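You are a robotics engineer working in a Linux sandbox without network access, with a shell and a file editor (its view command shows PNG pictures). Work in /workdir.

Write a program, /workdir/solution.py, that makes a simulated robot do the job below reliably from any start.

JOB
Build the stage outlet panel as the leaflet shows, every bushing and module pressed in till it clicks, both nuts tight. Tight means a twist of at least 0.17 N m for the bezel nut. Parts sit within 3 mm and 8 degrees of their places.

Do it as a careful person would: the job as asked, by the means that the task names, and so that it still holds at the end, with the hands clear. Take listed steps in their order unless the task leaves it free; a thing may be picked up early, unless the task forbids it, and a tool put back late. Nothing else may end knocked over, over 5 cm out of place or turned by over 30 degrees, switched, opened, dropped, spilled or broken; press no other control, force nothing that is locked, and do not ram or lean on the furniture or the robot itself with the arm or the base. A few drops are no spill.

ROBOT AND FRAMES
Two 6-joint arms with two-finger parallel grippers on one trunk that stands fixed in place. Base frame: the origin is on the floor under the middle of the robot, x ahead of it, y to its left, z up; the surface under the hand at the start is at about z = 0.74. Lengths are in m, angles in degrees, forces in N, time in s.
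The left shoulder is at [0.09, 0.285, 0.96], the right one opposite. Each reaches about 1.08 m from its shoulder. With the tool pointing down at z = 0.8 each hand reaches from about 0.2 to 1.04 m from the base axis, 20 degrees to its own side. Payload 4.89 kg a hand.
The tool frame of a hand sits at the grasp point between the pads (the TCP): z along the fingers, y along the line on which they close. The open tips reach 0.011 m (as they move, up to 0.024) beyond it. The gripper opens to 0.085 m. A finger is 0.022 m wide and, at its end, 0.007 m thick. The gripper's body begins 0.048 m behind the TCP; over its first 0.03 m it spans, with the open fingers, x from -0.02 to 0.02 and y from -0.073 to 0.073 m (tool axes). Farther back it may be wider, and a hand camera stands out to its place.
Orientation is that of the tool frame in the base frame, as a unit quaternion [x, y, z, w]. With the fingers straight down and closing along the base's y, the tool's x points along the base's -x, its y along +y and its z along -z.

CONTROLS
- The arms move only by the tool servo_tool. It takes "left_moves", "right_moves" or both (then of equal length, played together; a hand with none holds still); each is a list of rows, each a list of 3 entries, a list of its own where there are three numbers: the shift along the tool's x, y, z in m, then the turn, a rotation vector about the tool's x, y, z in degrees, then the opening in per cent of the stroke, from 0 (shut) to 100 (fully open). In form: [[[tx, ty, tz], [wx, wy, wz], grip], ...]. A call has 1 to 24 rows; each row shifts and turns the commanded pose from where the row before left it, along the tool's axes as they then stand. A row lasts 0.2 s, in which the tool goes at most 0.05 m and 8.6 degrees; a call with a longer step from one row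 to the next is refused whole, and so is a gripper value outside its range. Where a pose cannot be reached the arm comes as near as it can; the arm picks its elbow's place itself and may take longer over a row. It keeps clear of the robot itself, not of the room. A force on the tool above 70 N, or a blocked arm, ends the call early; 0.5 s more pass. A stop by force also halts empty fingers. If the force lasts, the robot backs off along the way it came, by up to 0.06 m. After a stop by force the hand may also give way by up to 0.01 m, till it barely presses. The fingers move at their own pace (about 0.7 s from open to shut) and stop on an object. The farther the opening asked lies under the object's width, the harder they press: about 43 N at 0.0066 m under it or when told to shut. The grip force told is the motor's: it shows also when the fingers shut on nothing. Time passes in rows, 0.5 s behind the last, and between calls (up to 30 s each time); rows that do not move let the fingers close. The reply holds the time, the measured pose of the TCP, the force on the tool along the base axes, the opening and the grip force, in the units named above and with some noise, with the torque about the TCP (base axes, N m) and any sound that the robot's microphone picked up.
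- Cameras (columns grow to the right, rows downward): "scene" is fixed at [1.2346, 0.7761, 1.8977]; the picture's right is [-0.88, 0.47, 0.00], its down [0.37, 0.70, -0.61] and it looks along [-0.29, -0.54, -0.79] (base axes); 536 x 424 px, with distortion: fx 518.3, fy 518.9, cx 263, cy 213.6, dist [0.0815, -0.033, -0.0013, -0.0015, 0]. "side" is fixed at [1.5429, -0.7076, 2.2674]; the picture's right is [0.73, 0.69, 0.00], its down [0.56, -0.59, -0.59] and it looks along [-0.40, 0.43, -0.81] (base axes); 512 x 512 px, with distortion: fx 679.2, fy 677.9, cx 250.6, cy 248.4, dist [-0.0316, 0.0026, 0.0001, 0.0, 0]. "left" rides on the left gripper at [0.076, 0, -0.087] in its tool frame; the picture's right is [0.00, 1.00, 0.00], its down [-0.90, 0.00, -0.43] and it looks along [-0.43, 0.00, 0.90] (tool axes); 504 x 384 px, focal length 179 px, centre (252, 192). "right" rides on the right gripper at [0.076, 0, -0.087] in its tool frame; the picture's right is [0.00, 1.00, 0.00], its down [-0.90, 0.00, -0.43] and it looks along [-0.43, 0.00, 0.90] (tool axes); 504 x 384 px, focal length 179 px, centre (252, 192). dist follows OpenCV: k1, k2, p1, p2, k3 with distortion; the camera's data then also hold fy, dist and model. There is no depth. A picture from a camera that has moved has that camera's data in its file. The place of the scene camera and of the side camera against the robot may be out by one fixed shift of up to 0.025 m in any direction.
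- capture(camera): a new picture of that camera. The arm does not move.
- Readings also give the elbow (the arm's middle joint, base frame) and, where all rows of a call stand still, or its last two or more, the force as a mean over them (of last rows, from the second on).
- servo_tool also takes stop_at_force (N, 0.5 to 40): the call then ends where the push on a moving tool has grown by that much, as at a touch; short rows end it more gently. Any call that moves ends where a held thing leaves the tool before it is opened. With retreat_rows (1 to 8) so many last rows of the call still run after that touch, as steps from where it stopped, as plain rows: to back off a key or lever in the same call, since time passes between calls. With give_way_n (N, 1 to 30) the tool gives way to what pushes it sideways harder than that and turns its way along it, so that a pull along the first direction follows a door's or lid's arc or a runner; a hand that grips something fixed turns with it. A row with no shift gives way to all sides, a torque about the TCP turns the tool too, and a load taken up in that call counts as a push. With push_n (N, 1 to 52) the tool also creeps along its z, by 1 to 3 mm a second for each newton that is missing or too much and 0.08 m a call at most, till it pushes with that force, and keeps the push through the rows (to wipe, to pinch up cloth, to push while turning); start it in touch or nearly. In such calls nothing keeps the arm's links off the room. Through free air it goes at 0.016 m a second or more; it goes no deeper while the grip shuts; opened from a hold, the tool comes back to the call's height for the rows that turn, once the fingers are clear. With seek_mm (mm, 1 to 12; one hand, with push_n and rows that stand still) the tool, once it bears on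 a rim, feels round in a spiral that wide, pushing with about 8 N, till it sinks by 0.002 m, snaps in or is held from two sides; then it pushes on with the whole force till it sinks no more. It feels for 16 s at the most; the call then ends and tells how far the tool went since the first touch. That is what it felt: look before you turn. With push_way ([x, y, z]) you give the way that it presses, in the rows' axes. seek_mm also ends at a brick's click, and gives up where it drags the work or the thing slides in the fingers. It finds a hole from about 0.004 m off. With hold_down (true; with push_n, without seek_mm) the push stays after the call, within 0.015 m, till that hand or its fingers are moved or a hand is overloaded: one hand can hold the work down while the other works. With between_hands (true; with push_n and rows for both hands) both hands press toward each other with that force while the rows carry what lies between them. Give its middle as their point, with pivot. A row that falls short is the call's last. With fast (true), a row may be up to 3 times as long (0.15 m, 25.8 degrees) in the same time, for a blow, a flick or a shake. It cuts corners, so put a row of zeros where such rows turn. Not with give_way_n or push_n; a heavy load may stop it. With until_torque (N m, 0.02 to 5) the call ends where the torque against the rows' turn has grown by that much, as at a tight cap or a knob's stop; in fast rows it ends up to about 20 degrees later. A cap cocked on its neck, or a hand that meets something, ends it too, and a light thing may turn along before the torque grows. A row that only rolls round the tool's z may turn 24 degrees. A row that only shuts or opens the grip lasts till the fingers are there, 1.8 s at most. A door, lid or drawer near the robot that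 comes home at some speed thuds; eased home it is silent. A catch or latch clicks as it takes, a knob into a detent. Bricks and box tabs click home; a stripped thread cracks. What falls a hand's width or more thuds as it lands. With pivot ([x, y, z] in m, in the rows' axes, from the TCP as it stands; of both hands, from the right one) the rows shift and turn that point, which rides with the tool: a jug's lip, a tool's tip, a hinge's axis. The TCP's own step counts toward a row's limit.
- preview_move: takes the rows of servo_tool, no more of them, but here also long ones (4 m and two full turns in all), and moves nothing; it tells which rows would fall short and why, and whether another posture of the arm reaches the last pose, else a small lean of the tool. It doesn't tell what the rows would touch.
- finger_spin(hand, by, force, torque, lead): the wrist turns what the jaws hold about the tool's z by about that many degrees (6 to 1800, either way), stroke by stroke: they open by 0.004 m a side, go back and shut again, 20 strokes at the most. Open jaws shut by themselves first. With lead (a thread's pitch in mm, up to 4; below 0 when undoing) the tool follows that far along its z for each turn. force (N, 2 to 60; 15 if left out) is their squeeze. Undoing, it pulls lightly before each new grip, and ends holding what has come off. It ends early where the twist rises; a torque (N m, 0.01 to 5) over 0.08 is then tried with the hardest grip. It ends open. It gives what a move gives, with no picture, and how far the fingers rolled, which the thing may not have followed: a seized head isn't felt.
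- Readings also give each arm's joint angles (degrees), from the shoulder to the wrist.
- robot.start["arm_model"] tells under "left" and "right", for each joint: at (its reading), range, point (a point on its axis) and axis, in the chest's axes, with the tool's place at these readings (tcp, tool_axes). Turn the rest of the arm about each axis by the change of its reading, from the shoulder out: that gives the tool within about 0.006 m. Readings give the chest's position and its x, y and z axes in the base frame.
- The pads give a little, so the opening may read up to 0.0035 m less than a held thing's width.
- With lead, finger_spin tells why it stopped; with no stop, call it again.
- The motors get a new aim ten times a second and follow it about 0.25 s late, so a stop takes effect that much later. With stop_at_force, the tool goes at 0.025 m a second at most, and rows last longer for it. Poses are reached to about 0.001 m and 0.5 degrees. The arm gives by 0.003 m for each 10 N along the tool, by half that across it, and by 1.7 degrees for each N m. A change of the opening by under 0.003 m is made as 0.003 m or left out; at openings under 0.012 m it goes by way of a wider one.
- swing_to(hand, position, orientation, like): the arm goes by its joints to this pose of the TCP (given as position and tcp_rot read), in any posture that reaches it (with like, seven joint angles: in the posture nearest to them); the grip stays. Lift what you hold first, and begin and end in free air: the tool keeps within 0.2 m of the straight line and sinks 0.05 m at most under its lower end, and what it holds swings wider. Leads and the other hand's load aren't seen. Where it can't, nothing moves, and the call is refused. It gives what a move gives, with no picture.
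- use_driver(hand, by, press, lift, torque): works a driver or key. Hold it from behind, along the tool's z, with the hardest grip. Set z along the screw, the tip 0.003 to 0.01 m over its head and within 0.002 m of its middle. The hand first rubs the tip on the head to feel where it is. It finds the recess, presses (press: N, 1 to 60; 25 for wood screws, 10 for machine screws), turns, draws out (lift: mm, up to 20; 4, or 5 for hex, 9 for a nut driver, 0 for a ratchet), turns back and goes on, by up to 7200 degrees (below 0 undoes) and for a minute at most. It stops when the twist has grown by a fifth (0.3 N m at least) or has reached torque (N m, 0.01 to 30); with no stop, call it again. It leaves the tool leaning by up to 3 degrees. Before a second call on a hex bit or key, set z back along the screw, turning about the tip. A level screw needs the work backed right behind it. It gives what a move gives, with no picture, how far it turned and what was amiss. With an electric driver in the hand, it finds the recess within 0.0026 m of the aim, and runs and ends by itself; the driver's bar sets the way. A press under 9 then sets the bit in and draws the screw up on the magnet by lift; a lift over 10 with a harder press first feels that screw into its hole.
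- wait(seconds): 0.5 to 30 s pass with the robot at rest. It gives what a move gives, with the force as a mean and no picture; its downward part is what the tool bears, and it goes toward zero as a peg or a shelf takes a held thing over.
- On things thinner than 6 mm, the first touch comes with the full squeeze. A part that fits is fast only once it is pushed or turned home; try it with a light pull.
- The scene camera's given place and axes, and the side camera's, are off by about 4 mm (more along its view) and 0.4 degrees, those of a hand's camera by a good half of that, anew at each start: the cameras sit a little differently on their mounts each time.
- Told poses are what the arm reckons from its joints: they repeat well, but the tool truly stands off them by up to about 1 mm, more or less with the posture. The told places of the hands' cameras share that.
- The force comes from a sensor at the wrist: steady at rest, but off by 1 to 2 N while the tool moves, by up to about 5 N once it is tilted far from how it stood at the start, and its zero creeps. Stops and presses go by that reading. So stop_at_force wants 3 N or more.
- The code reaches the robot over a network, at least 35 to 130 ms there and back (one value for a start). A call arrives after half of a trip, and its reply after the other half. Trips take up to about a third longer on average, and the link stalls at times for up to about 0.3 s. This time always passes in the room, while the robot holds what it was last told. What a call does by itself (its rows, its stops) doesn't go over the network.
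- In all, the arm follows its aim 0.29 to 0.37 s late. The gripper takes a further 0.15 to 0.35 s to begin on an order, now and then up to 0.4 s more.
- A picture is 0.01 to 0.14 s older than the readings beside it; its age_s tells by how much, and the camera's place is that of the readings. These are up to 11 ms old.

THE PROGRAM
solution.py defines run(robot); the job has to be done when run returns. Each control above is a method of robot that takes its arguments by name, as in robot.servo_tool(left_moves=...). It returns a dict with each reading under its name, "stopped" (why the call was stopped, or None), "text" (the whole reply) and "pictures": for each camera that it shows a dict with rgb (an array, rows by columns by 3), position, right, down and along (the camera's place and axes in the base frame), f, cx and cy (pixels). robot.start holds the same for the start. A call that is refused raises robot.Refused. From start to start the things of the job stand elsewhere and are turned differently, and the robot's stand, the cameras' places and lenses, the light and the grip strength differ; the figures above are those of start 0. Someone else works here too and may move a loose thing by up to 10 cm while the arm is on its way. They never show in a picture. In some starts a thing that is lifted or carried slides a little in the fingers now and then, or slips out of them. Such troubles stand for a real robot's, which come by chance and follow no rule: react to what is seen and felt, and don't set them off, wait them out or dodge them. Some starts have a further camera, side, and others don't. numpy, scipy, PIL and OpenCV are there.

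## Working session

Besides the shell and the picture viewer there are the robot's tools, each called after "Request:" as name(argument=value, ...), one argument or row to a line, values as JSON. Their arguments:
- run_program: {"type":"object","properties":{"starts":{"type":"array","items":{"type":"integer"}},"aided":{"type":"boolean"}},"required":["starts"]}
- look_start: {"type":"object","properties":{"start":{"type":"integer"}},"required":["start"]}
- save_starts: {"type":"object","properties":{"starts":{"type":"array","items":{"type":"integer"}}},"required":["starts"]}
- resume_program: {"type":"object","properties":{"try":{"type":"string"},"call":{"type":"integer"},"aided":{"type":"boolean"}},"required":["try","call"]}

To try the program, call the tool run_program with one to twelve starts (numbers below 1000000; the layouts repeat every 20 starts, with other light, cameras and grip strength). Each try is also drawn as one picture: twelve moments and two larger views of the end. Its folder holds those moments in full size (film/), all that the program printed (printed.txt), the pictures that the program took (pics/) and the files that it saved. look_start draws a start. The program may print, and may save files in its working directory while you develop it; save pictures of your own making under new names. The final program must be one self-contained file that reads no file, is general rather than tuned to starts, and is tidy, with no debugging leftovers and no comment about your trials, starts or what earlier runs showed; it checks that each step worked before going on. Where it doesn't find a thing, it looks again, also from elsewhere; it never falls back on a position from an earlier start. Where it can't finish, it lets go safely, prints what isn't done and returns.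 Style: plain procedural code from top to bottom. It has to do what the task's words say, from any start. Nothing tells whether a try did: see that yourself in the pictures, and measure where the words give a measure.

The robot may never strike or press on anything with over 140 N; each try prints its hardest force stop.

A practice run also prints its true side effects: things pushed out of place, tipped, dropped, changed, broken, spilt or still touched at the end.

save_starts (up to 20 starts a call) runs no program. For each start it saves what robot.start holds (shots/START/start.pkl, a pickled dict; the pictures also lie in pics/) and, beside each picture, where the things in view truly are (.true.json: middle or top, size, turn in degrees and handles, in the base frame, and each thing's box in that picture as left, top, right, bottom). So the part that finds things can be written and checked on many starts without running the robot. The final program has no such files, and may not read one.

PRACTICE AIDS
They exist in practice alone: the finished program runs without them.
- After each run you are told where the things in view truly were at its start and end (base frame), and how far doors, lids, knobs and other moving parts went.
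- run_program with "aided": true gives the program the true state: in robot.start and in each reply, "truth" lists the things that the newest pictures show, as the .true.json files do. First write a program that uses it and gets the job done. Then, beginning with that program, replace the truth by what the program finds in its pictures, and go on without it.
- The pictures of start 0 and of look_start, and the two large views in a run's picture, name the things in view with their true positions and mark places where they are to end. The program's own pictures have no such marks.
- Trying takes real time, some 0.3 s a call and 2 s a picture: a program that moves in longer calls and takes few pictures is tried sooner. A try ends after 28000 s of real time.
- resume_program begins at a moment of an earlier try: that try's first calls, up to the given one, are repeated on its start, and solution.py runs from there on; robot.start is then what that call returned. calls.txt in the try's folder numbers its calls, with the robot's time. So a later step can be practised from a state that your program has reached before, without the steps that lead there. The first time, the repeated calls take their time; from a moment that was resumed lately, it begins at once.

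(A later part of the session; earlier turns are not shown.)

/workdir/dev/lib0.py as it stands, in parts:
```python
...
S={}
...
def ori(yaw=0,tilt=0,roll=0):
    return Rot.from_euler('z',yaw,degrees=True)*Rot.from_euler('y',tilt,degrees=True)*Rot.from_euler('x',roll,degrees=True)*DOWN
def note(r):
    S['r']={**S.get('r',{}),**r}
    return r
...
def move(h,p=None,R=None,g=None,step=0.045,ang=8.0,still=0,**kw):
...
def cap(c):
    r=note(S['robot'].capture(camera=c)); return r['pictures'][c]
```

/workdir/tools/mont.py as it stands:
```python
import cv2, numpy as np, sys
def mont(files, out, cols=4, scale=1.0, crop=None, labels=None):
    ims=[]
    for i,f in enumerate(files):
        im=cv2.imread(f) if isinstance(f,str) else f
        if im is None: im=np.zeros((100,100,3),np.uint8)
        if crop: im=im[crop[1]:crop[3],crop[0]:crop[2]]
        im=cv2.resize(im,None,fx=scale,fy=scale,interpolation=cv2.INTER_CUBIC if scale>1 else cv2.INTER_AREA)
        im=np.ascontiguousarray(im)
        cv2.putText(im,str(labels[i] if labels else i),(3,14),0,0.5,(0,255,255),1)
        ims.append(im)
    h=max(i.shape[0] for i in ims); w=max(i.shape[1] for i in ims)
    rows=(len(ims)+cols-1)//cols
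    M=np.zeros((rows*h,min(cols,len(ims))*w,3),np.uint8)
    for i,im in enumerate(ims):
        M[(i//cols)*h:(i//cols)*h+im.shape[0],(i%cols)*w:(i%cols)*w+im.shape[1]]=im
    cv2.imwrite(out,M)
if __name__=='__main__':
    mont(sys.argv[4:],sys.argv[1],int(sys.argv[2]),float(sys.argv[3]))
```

```bash
cd /workdir; ls -R runs/003_start0 | head -80; head -c 7000 runs/003_start0/printed.txt | cut -c1-600; head runs/003_start0/calls.txt | cut -c1-300
```

```text
runs/003_start0:
calls.txt
film
film.png
pics
printed.txt
solution.py

runs/003_start0/film:
00_0s.png
01_5s.png
02_5s.png
03_11s.png
04_11s.png
05_17s.png
06_17s.png
07_24s.png
08_24s.png
09_30s.png
10_30s.png
11_33s.png

runs/003_start0/pics:
000_left.json
000_left.png
000_right.json
000_right.png
000_scene.json
000_scene.png
000_side.json
000_side.png
005_left.json
005_left.png
007_left.json
007_left.png
010_left.json
010_left.png
013_left.json
013_left.png
015_left.json
015_left.png
018_left.json
018_left.png
020_left.json
020_left.png
022_left.json
022_left.png
024_left.json
024_left.png
027_left.json
027_left.png
029_left.json
029_left.png
031_left.json
031_left.png
033_left.json
033_left.png
036_left.json
036_left.png
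038_left.json
038_left.png
040_left.json
040_left.png
[{'name': 'barrier strip', 'centre': [0.935, -0.275, 0.765], 'size': [0.13, 0.003, 0.039], 'yaw': 90.0, 'tilt': 0, 'foot_top_z': [0.746, 0.785]}, {'name': 'barrier strip', 'centre': [0.895, -0.275, 0.765], 'size': [0.13, 0.003, 0.039], 'yaw': 90.0, 'tilt': 0, 'foot_top_z': [0.746, 0.785]}, {'name': 'power faceplate', 'centre': [0.875, 0.294, 0.751], 'size': [0.06, 0.14, 0.023], 'yaw': 86.0, 'tilt': 0, 'foot_top_z': [0.74, 0.763]}, {'name': 'audio faceplate', 'centre': [0.927, 0.426, 0.751], 'size': [0.06, 0.14, 0.023], 'yaw': 122.0, 'tilt': 0, 'foot_top_z': [0.74, 0.763]}, {'name': 'data facep
['Refused', '__class__', '__copy__', '__deepcopy__', '__delattr__', '__dict__', '__dir__', '__doc__', '__eq__', '__firstlineno__', '__format__', '__ge__', '__getattr__', '__getattribute__', '__getstate__', '__gt__', '__hash__', '__init__', '__init_subclass__', '__le__', '__lt__', '__module__', '__ne__', '__new__', '__reduce__', '__reduce_ex__', '__repr__', '__setattr__', '__sizeof__', '__static_attributes__', '__str__', '__subclasshook__', '__weakref__', '_answer', '_n', 'start']
move right [ 0.6  -0.45  1.12] err [0.1 1.1 0. ] [0.     0.     0.1146] F [0.5, -0.4, 0.6] T [0.05, 0.08, -0.01] op 0.0853 0.0 t 2.8 []
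t: 2.8
left_position: [0.6569, 0.4142, 1.1161]
left_tcp_rot: [0.001, 1.0, 0.0, 0.001]
left_ft_force: [0.1, 0.6, 0.5]
left_wrist_torque: [-0.08, 0.03, 0.0]
left_opening: 0.0853
left_grip_force: 0.0
left_joint angles: [-12.4, 12.2, 0.0, 80.4, 92.6, 89.9, -12.5]
left_elbow: [0.1491, 0.4321, 1.375]
right_position: [0.6001, -0.4489, 1.12]
right_tcp_rot: [-0.001, 1.0, 0.0, 0.0]
right_ft_force: [0.5, -0.4, 0.6]
right_wrist_torque: [0.05, 0.08, -0.01]
right_opening: 0.0853
right_grip_force: 0.0
right_joint angles: [-17.4, 4.4, 0.0, 88.7, 93.1, 90.0, -17.4]
right_elbow: [0.0939, -0.4232, 1.3842]
right joints allow a turn about the tool's z of: [190.0, -150.0]
chest position: [0.0001, -0.0001, 0.96]
chest axes: [[1.0, 0.0, 0.0], [0.0, 1.0, 0.0], [0.0, 0.0, 1.0]]
move left [0.85 0.3  1.12] err [-0.7  0.4 -0.1] [-0.1145  0.1147 -0.0001] F [0.4, 1.3, 0.0] T [-0.18, 0.04, -0.01] op 0.0853 0.1 t 5.3 []
move left [0.87 0.   0.95] err [-4.1 47.8 25.6] [ 0.1141 -0.4585  0.0005] F [0.1, 0.8, 0.0] T [-0.12, 0.02, 0.0] op 0.0853 0.0 t 7.4 []
taken [{'name': 'barrier strip', 'centre': [0.935, -0.275, 0.765], 'size': [0.13, 0.003, 0.039], 'yaw': 90.0, 'tilt': 0, 'foot_top_z': [0.746, 0.785]}, {'name': 'barrier strip', 'centre': [0.895, -0.275, 0.765], 'size': [0.13, 0.003, 0.039], 'yaw': 90.0, 'tilt': 0, 'foot_top_z': [0.746, 0.785]}, {'name': 'power faceplate', 'centre': [0.875, 0.294, 0.751], 'size': [0.06, 0.14, 0.023], 'yaw': 86.0, 'tilt': 0, 'foot_top_z': [0.74, 0.763]}, {'name': 'audio faceplate', 'centre': [0.927, 0.426, 0.751], 'size': [0.06, 0.14, 0.023], 'yaw': 122.0, 'tilt': 0, 'foot_top_z': [0.74, 0.763]}, {'name': 'data
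move left [0.89 0.   0.85] err [-12.   21.4  51.9] [-0.3447 -0.458   0.1132] F [0.5, 0.8, 0.1] T [-0.12, 0.09, 0.0] op 0.0853 0.1 t 9.8 []
move left [0.89 0.   0.81] err [-3.9  3.  10. ] [-0.1146 -0.2292 -0.0002] F [0.7, 0.7, 0.1] T [-0.1, 0.11, 0.0] op 0.0853 0.0 t 11.4 []
move left [0.8 0.  1. ] err [ 0.4  0.5 -0.5] [-0.1146 -0.1146 -0.0007] F [0.4, 0.9, -0.4] T [-0.13, 0.07, -0.02] op 0.0853 0.0 t 13.1 []
move left [0.75 0.   1.05] err [ 41.9   0.3 -41.5] [ -0.581  -42.6611   0.1415] F [0.1, 0.3, -0.1] T [-0.04, 0.01, 0.02] op 0.0853 0.0 t 14.3 []
move left [ 0.5403 -0.14    0.9827] err [195.19 111.2   19.64] [ -0.4216 -33.9017   0.1966] F [0.4, 0.2, -0.4] T [-0.04, 0.06, 0.02] op 0.0853 0.1 t 15.5 []
[22.1, 67.2, 0.0, 2.5, 55.0, 83.6, 2
1 2.8 s servo_tool
2 5.3 s servo_tool
3 7.4 s servo_tool
4 7.6 s capture
5 9.8 s servo_tool
6 9.9 s capture
7 11.4 s servo_tool
8 11.4 s capture
9 13.1 s servo_tool
10 14.3 s servo_tool
```

View /workdir/runs/003_start0/film.png

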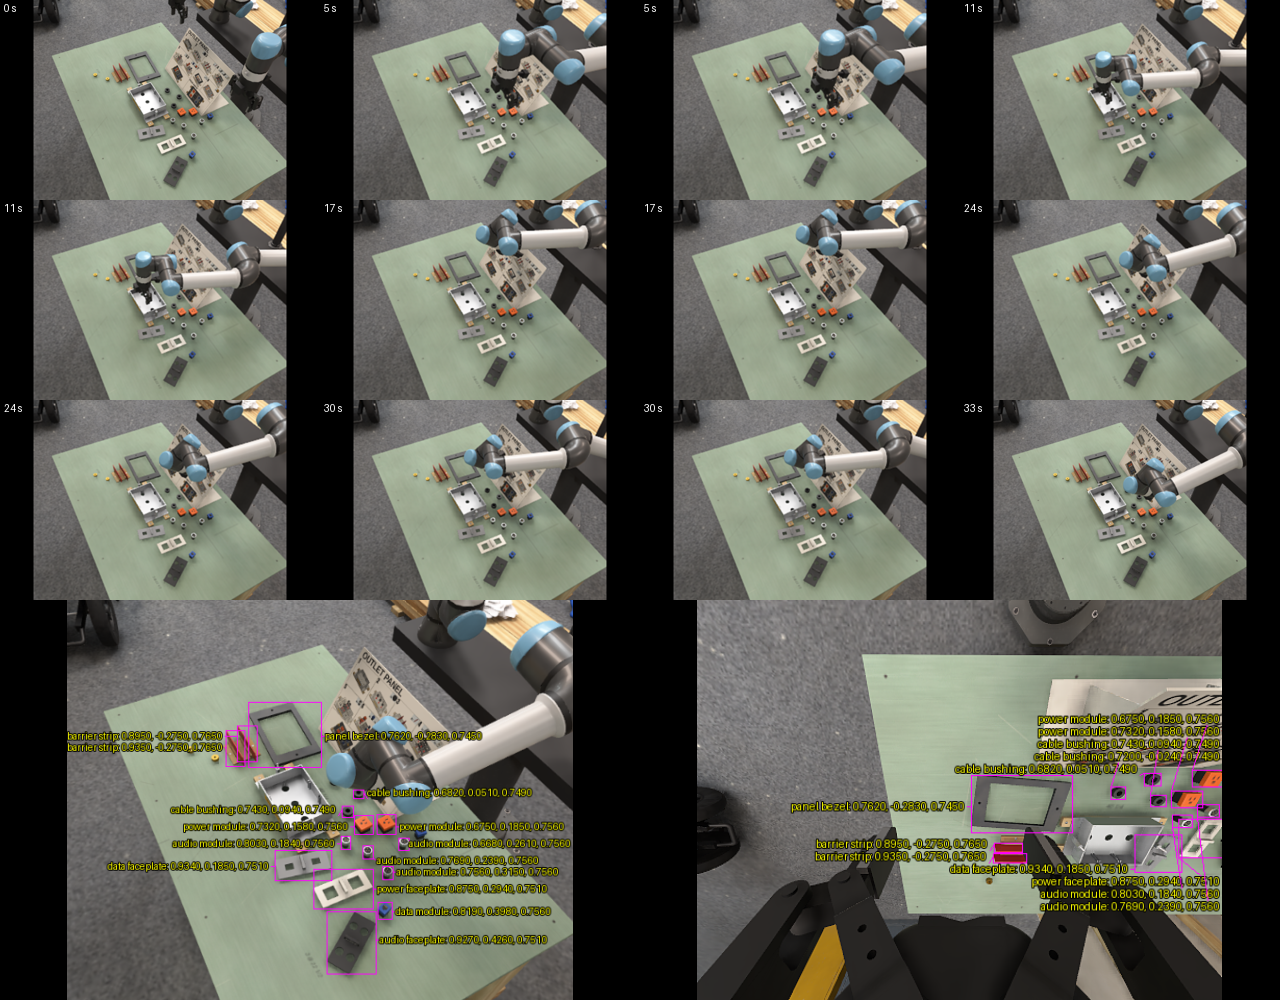

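```bash
cd /workdir; python3 tools/mont.py v/a.png 3 1.3 runs/003_start0/pics/0{15,18,20,22,24,27,29,31,33,36,38,40}_left.png;  python3 tools/mont.py v/b.png 2 1.9 runs/003_start0/pics/0{05,07,10,13}_left.png
```

```text
(no output)
```

View /workdir/v/a.png

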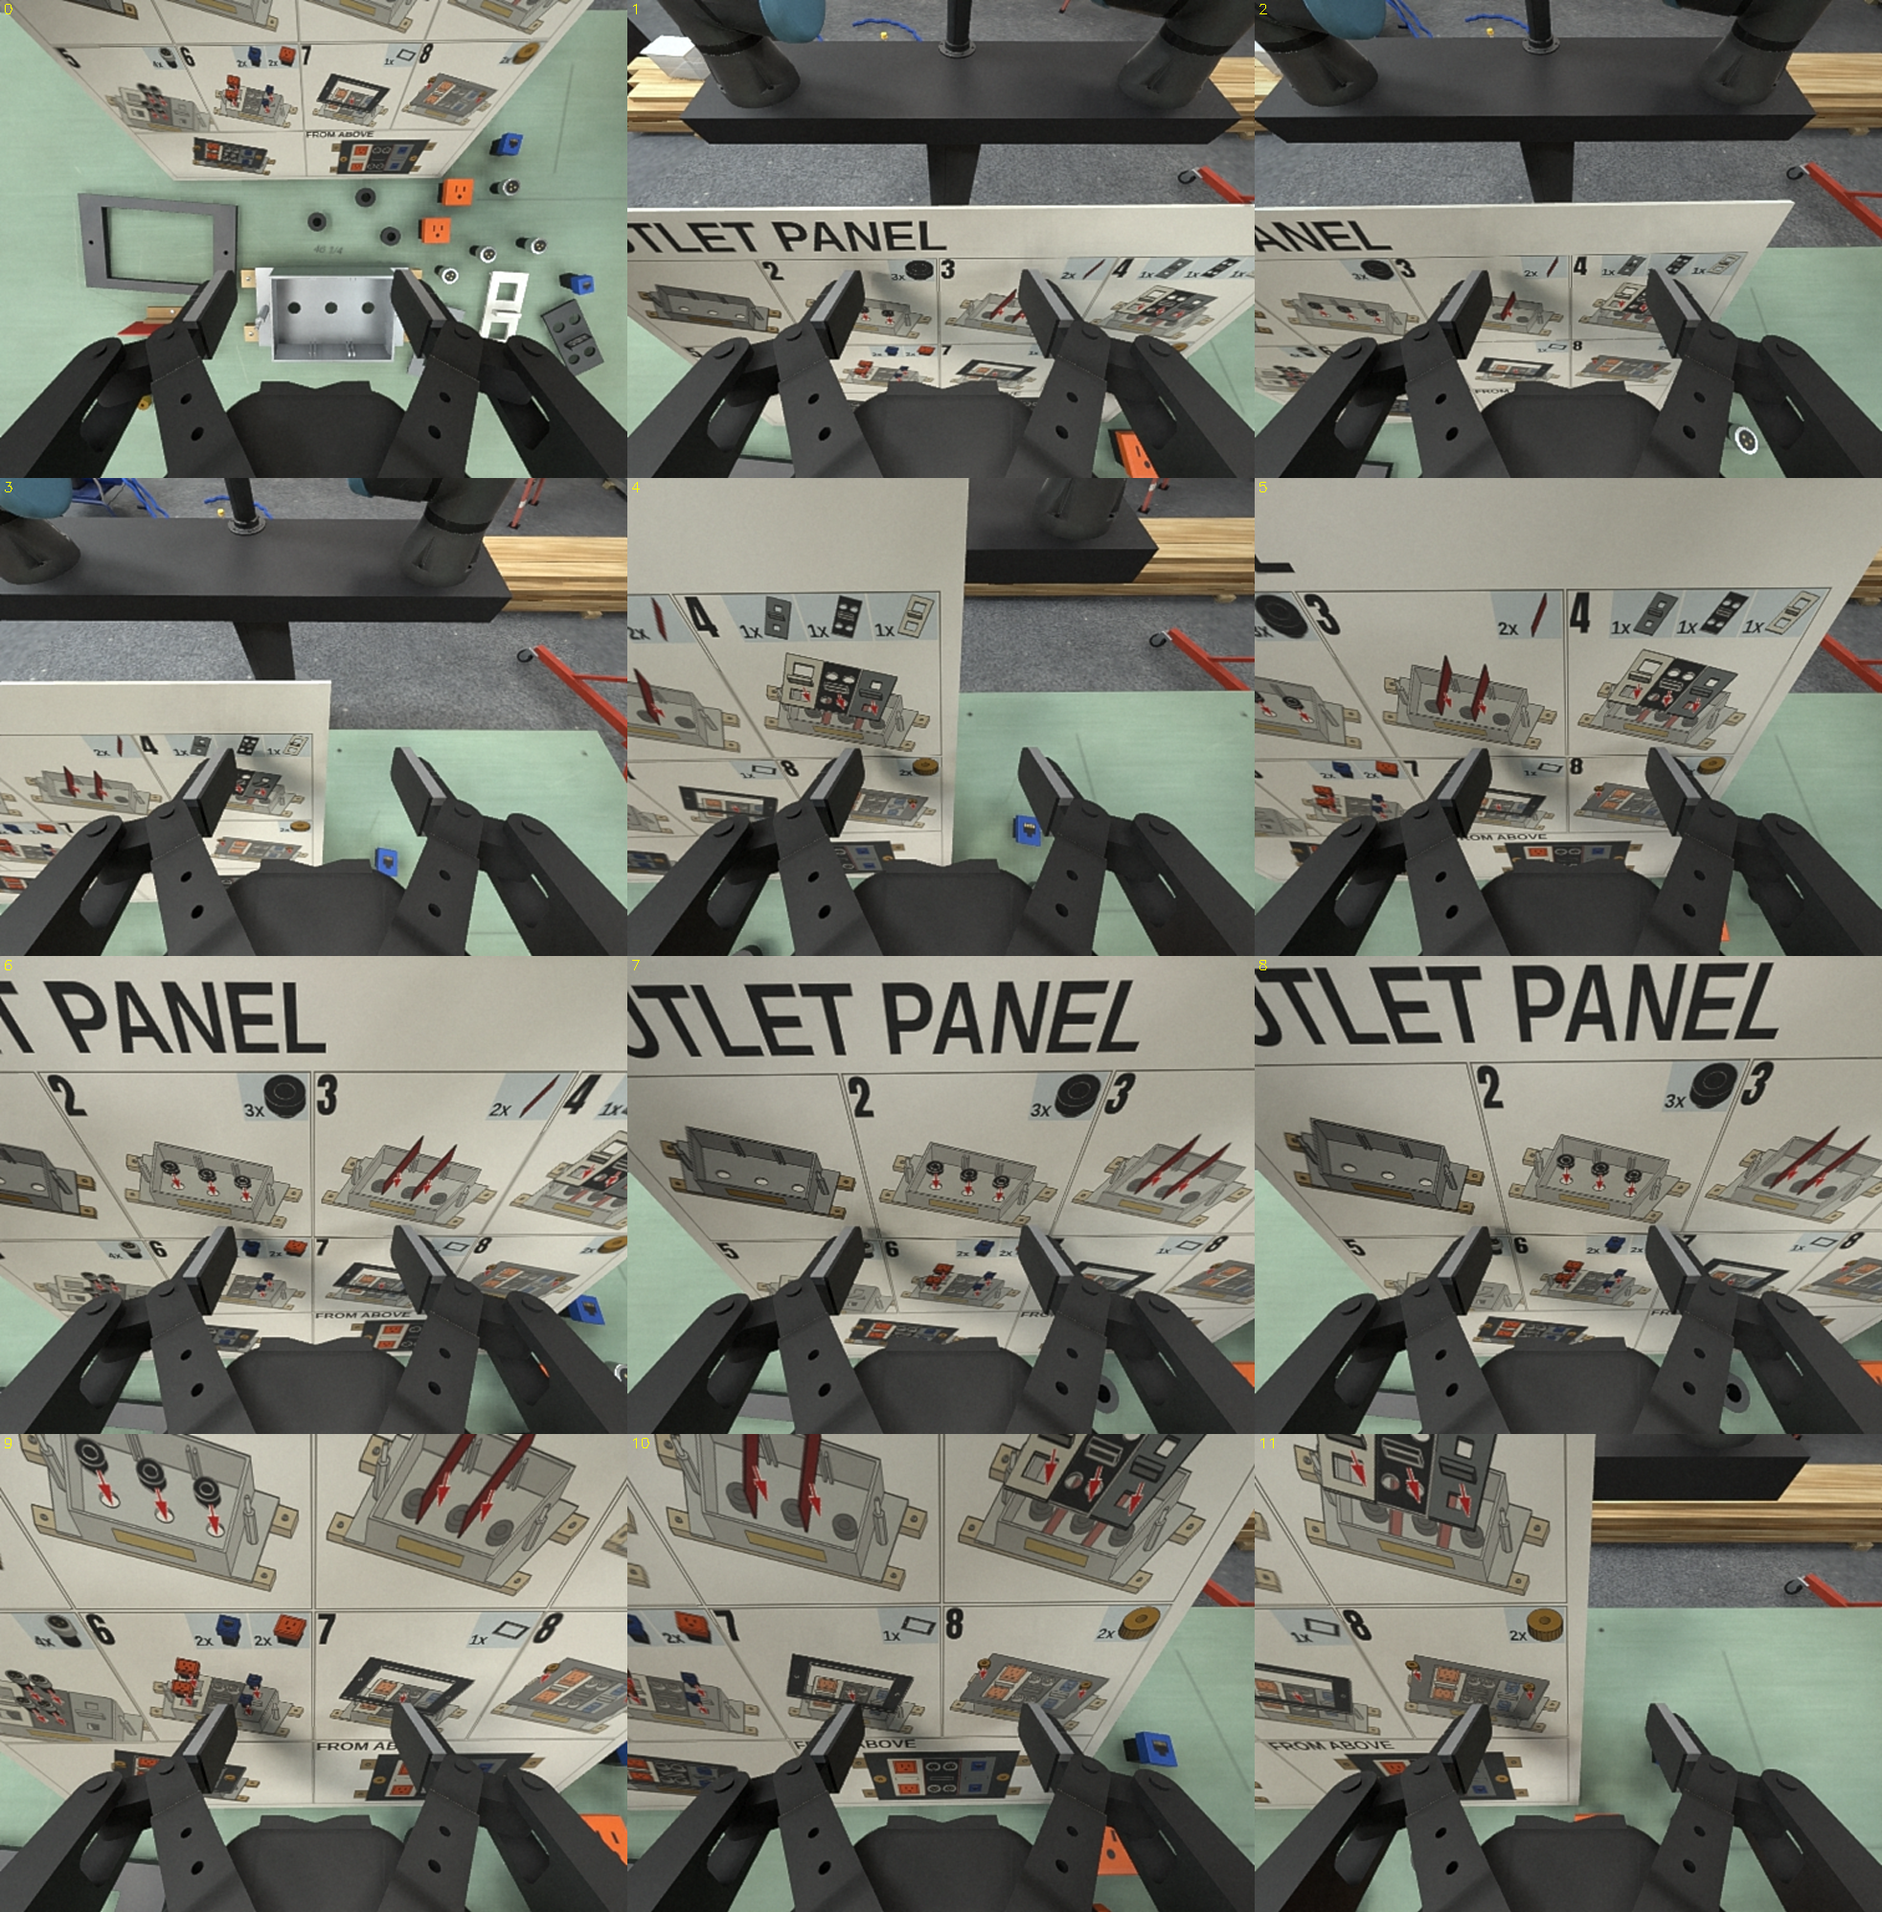

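View /workdir/v/b.png

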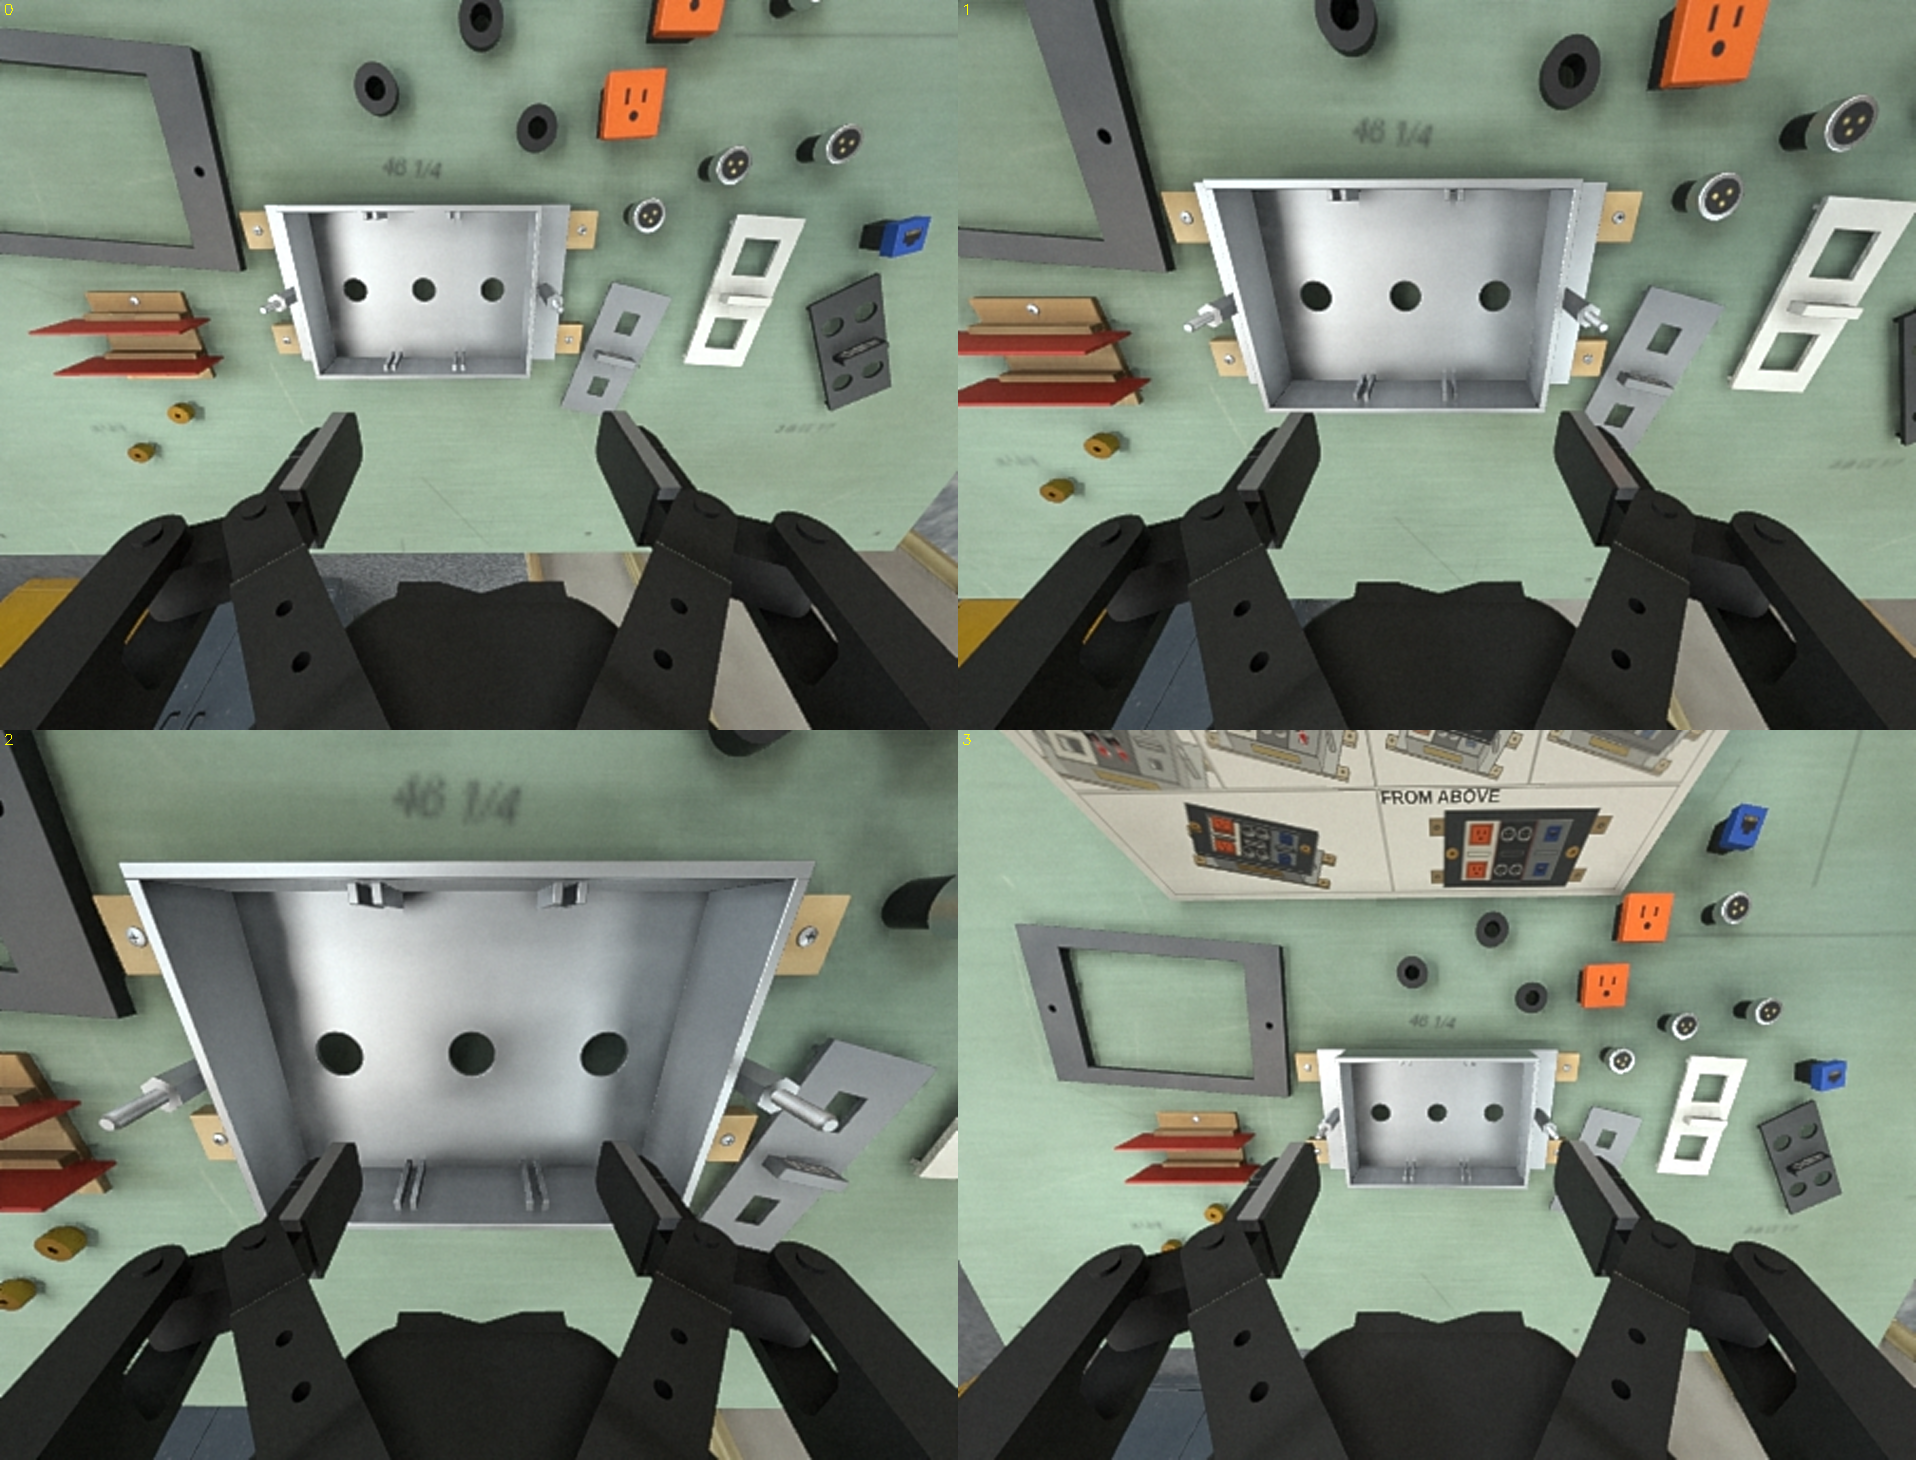

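```bash
cd /workdir; cat > dev/e2.py <<'E'
import time
def run(robot):
    S['robot']=robot; note(robot.start)
    t0=time.time()
    move('right',[0.6,-0.45,1.12])
    move('left',[0.78,0.3,1.1])
    move('left',[0.78,0.1,0.95])
    for i in range(3):
        r=note(robot.wait(seconds=0.5)); print(r['left_position'],r['left_tcp_rot'],r['left_ft_force'])
    for d in (0.0003,0.0003,0.0003,-0.0003,-0.0003,-0.0003,0,0,0):
        r=note(robot.servo_tool(left_moves=[[[d,d,d],[0,0,0],100]])); print(d,r['left_position'],r['left_tcp_rot'],r['t'])
    print('real',time.time()-t0)
    n=np.array([0.866,0,0.5]); up=np.array([-0.5,0,0.866]); o=np.array([0.64,0.01,0.74])
    R=Rot.from_euler('y',50,degrees=True)*ori(0)
    move('left',[0.68,0.1,0.9]); move('left',[0.66,0.1,0.85],R)
    for p in ([0.65,0.16,0.82],[0.65,0.06,0.82],[0.635,-0.03,0.82],[0.67,0.03,0.79],[0.67,0.115,0.79],[0.655,0.115,0.785]):
        move('left',p,R,still=3); cap('left')
    move('left',[0.68,0.15,0.9],ori(0))
    print('real',time.time()-t0)
    for h,s in (('left',1),('right',-1)):
        if h=='right':
            move('left',[0.7,0.45,1.05]); move('right',[0.78,-0.3,1.05])
        for p in ([0.85,0.03*s,0.92],[0.86,0.01*s,0.84]):
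            for yaw in (0,60,120,160,-60,-120,0):
                r=move(h,p,ori(-yaw*s*0.5),step=0.045) if abs(yaw)==60 else None
                r=move(h,p,ori(-yaw*s),still=3); cap(h); print(r[h+'_joint angles'])
        for p in ([0.9,0.1*s,0.86],[0.8,0.1*s,0.86],[0.8,-0.05*s,0.86],[0.83,0,0.82]):
            move(h,p,ori(0),still=3); cap(h)
        print('real',time.time()-t0)
    for p in ([0.8,-0.29,0.95],[0.8,-0.29,0.85],[0.8,-0.2,0.80],[0.8,-0.37,0.80],[0.92,-0.275,0.84],[0.95,-0.275,0.82],[0.96,-0.3,0.82]):
        move('right',p,ori(0),still=3); cap('right')
    for yaw in (60,90,140,170):
        move('right',[0.94,-0.275,0.82],ori(yaw),still=3); cap('right')
    print('real',time.time()-t0)
E
cat dev/lib0.py dev/e2.py > solution.py
```

```text
(no output)
```

Request:
run_program(
  starts=[0],
  aided=true,
)

```text
start 0: the program ran to its end; ended at 125 s after 134 calls; force stops 1, the hardest at 88 N; side effects: none; picture: runs/004_start0/film.png
truly, at the start (base frame, m): barrier strip middle [0.935, -0.275, 0.765], turned 90.0 degrees; barrier strip middle [0.895, -0.275, 0.765], turned 90.0 degrees; power faceplate middle [0.875, 0.294, 0.751], turned 86.0 degrees; audio faceplate middle [0.927, 0.426, 0.751], turned 122.0 degrees; data faceplate middle [0.934, 0.185, 0.751], turned 76.0 degrees; panel bezel middle [0.762, -0.283, 0.745], turned 85.0 degrees; cable bushing middle [0.682, 0.051, 0.749], turned 59.0 degrees; cable bushing middle [0.72, -0.024, 0.749], turned 120.0 degrees; cable bushing middle [0.743, 0.094, 0.749], turned 113.0 degrees; power module middle [0.732, 0.158, 0.756], turned 92.0 degrees; power module middle [0.675, 0.185, 0.756], turned 90.0 degrees; audio module middle [0.803, 0.184, 0.756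], turned 108.0 degrees; audio module middle [0.769, 0.239, 0.756], turned 93.0 degrees; audio module middle [0.668, 0.261, 0.756], turned 60.0 degrees; audio module middle [0.756, 0.315, 0.756], turned 83.0 degrees; data module middle [0.819, 0.398, 0.756], turned 106.0 degrees
truly, at the end (base frame, m): barrier strip middle [0.935, -0.275, 0.765], turned 90.0 degrees; barrier strip middle [0.895, -0.275, 0.765], turned 90.0 degrees; power faceplate middle [0.875, 0.294, 0.751], turned 86.0 degrees; audio faceplate middle [0.927, 0.426, 0.751], turned 122.0 degrees; data faceplate middle [0.934, 0.185, 0.751], turned 76.0 degrees; panel bezel middle [0.762, -0.283, 0.745], turned 85.0 degrees; cable bushing middle [0.682, 0.051, 0.749], turned 59.0 degrees; cable bushing middle [0.72, -0.024, 0.749], turned 120.0 degrees; cable bushing middle [0.743, 0.094, 0.749], turned 113.0 degrees; power module middle [0.732, 0.158, 0.756], turned 92.0 degrees; power module middle [0.675, 0.185, 0.756], turned 90.0 degrees; audio module middle [0.803, 0.184, 0.756], turned 108.0 degrees; audio module middle [0.769, 0.239, 0.756], turned 93.0 degrees; audio module middle [0.668, 0.261, 0.756], turned 60.0 degrees; audio module middle [0.756, 0.315, 0.756], turned 83.0 degrees; data module middle [0.819, 0.398, 0.756], turned 106.0 degrees
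3, 18.3] T [1.72, 0.08, 0.18] op 0.0848 0.1 t 94.6 []
[14.9, 56.7, 0.0, 35.1, 92.7, 87.6, 13.6]
move right [ 0.9  -0.1   0.86] err [-1.9  5.3 -8.1] [-2.6351  0.4583  0.    ] F [-0.1, -0.2, 0.3] T [0.02, 0.0, 0.0] op 0.0853 0.1 t 97.4 []
stopped stopped in row 5 (left hand): the force on the tool passed its limit at 88 N (the readings are from after the stop) (hand on the other arm); the commanded pose is now the measured one
move right [ 0.8  -0.1   0.86] err [25.4 -8.8  2.4] [-1.0324  2.8679 -8.1448] F [0.6, 0.1, 0.1] T [-0.05, 0.05, 0.02] op 0.0853 0.0 t 99.0 []
move right [0.8  0.05 0.86] err [  26.4 -135.2    1.1] [ 0.8022  1.6043 -5.9589] F [22.4, -46.0, 0.7] T [1.6, 0.79, -0.81] op 0.0804 0.1 t 100.2 []
move right [0.83 0.   0.82] err [ -3.5 -84.9  41.4] [ 1.0313  1.6043 -5.9588] F [21.9, -46.3, 0.7] T [1.57, 0.76, -0.78] op 0.0799 0.0 t 101.2 []
real 72.11426782608032
move right [ 0.8  -0.29  0.95] err [-3.7 21.6  5.7] [-1.9477 -0.4583  1.9477] F [0.4, 0.4, -0.3] T [-0.07, 0.08, -0.02] op 0.0853 0.0 t 103.6 []
move right [ 0.8  -0.29  0.85] err [-0.1  0.1 -0.1] [ 0.     -0.2292 -0.2292] F [0.0, 0.1, 0.4] T [-0.01, 0.01, -0.01] op 0.0853 0.0 t 105.6 []
move right [ 0.8 -0.2  0.8] err [-0.6  0.6 -0.4] [0.     0.     0.3438] F [0.0, 0.1, 0.4] T [-0.01, 0.0, 0.0] op 0.0853 0.0 t 107.5 []
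move right [ 0.8  -0.37  0.8 ] err [ 0.5 -0.7  0.1] [ 0.      0.1146 -0.2292] F [-0.4, 0.3, 0.6] T [-0.06, -0.05, 0.0] op 0.0853 0.0 t 109.7 []
move right [ 0.92  -0.275  0.84 ] err [-0.9  0.4 -0.1] [ 0.      0.2292 -0.2292] F [-0.2, -0.1, 0.2] T [0.01, -0.03, 0.0] op 0.0853 0.1 t 111.9 []
move right [ 0.95  -0.275  0.82 ] err [ 0.3 -0.5  0. ] [ 0.2292 -0.3438  0.2292] F [0.3, 0.3, 0.5] T [-0.05, 0.06, -0.01] op 0.0853 0.1 t 113.4 []
move right [ 0.96 -0.3   0.82] err [-0.5  0.5  0.6] [-0.3438  0.      0.2292] F [-0.3, 0.4, 0.0] T [-0.05, -0.04, -0.01] op 0.0853 0.0 t 115.0 []
move right [ 0.94  -0.275  0.82 ] err [ 0.5  0.1 -0.6] [ 0.3549  0.0726 -0.4108] F [0.4, -0.2, 0.1] T [0.04, 0.05, 0.0] op 0.0853 0.1 t 118.0 []
move right [ 0.94  -0.275  0.82 ] err [ 0.3 -0.1 -0.2] [0.     0.1621 0.3242] F [-0.1, 0.3, 0.6] T [-0.04, -0.01, -0.02] op 0.0853 0.0 t 120.2 []
move right [ 0.94  -0.275  0.82 ] err [ 0.4 -0.2 -0.4] [-0.2546 -0.0293 -0.1327] F [0.6, 0.2, 0.3] T [-0.04, 0.1, -0.01] op 0.0853 0.1 t 122.9 []
move right [ 0.94  -0.275  0.82 ] err [0.  0.1 0.4] [-0.2483 -0.2083 -0.2125] F [0.7, 1.1, 0.2] T [-0.15, 0.09, -0.01] op 0.0853 0.0 t 125.1 []
real 88.61197710037231
```

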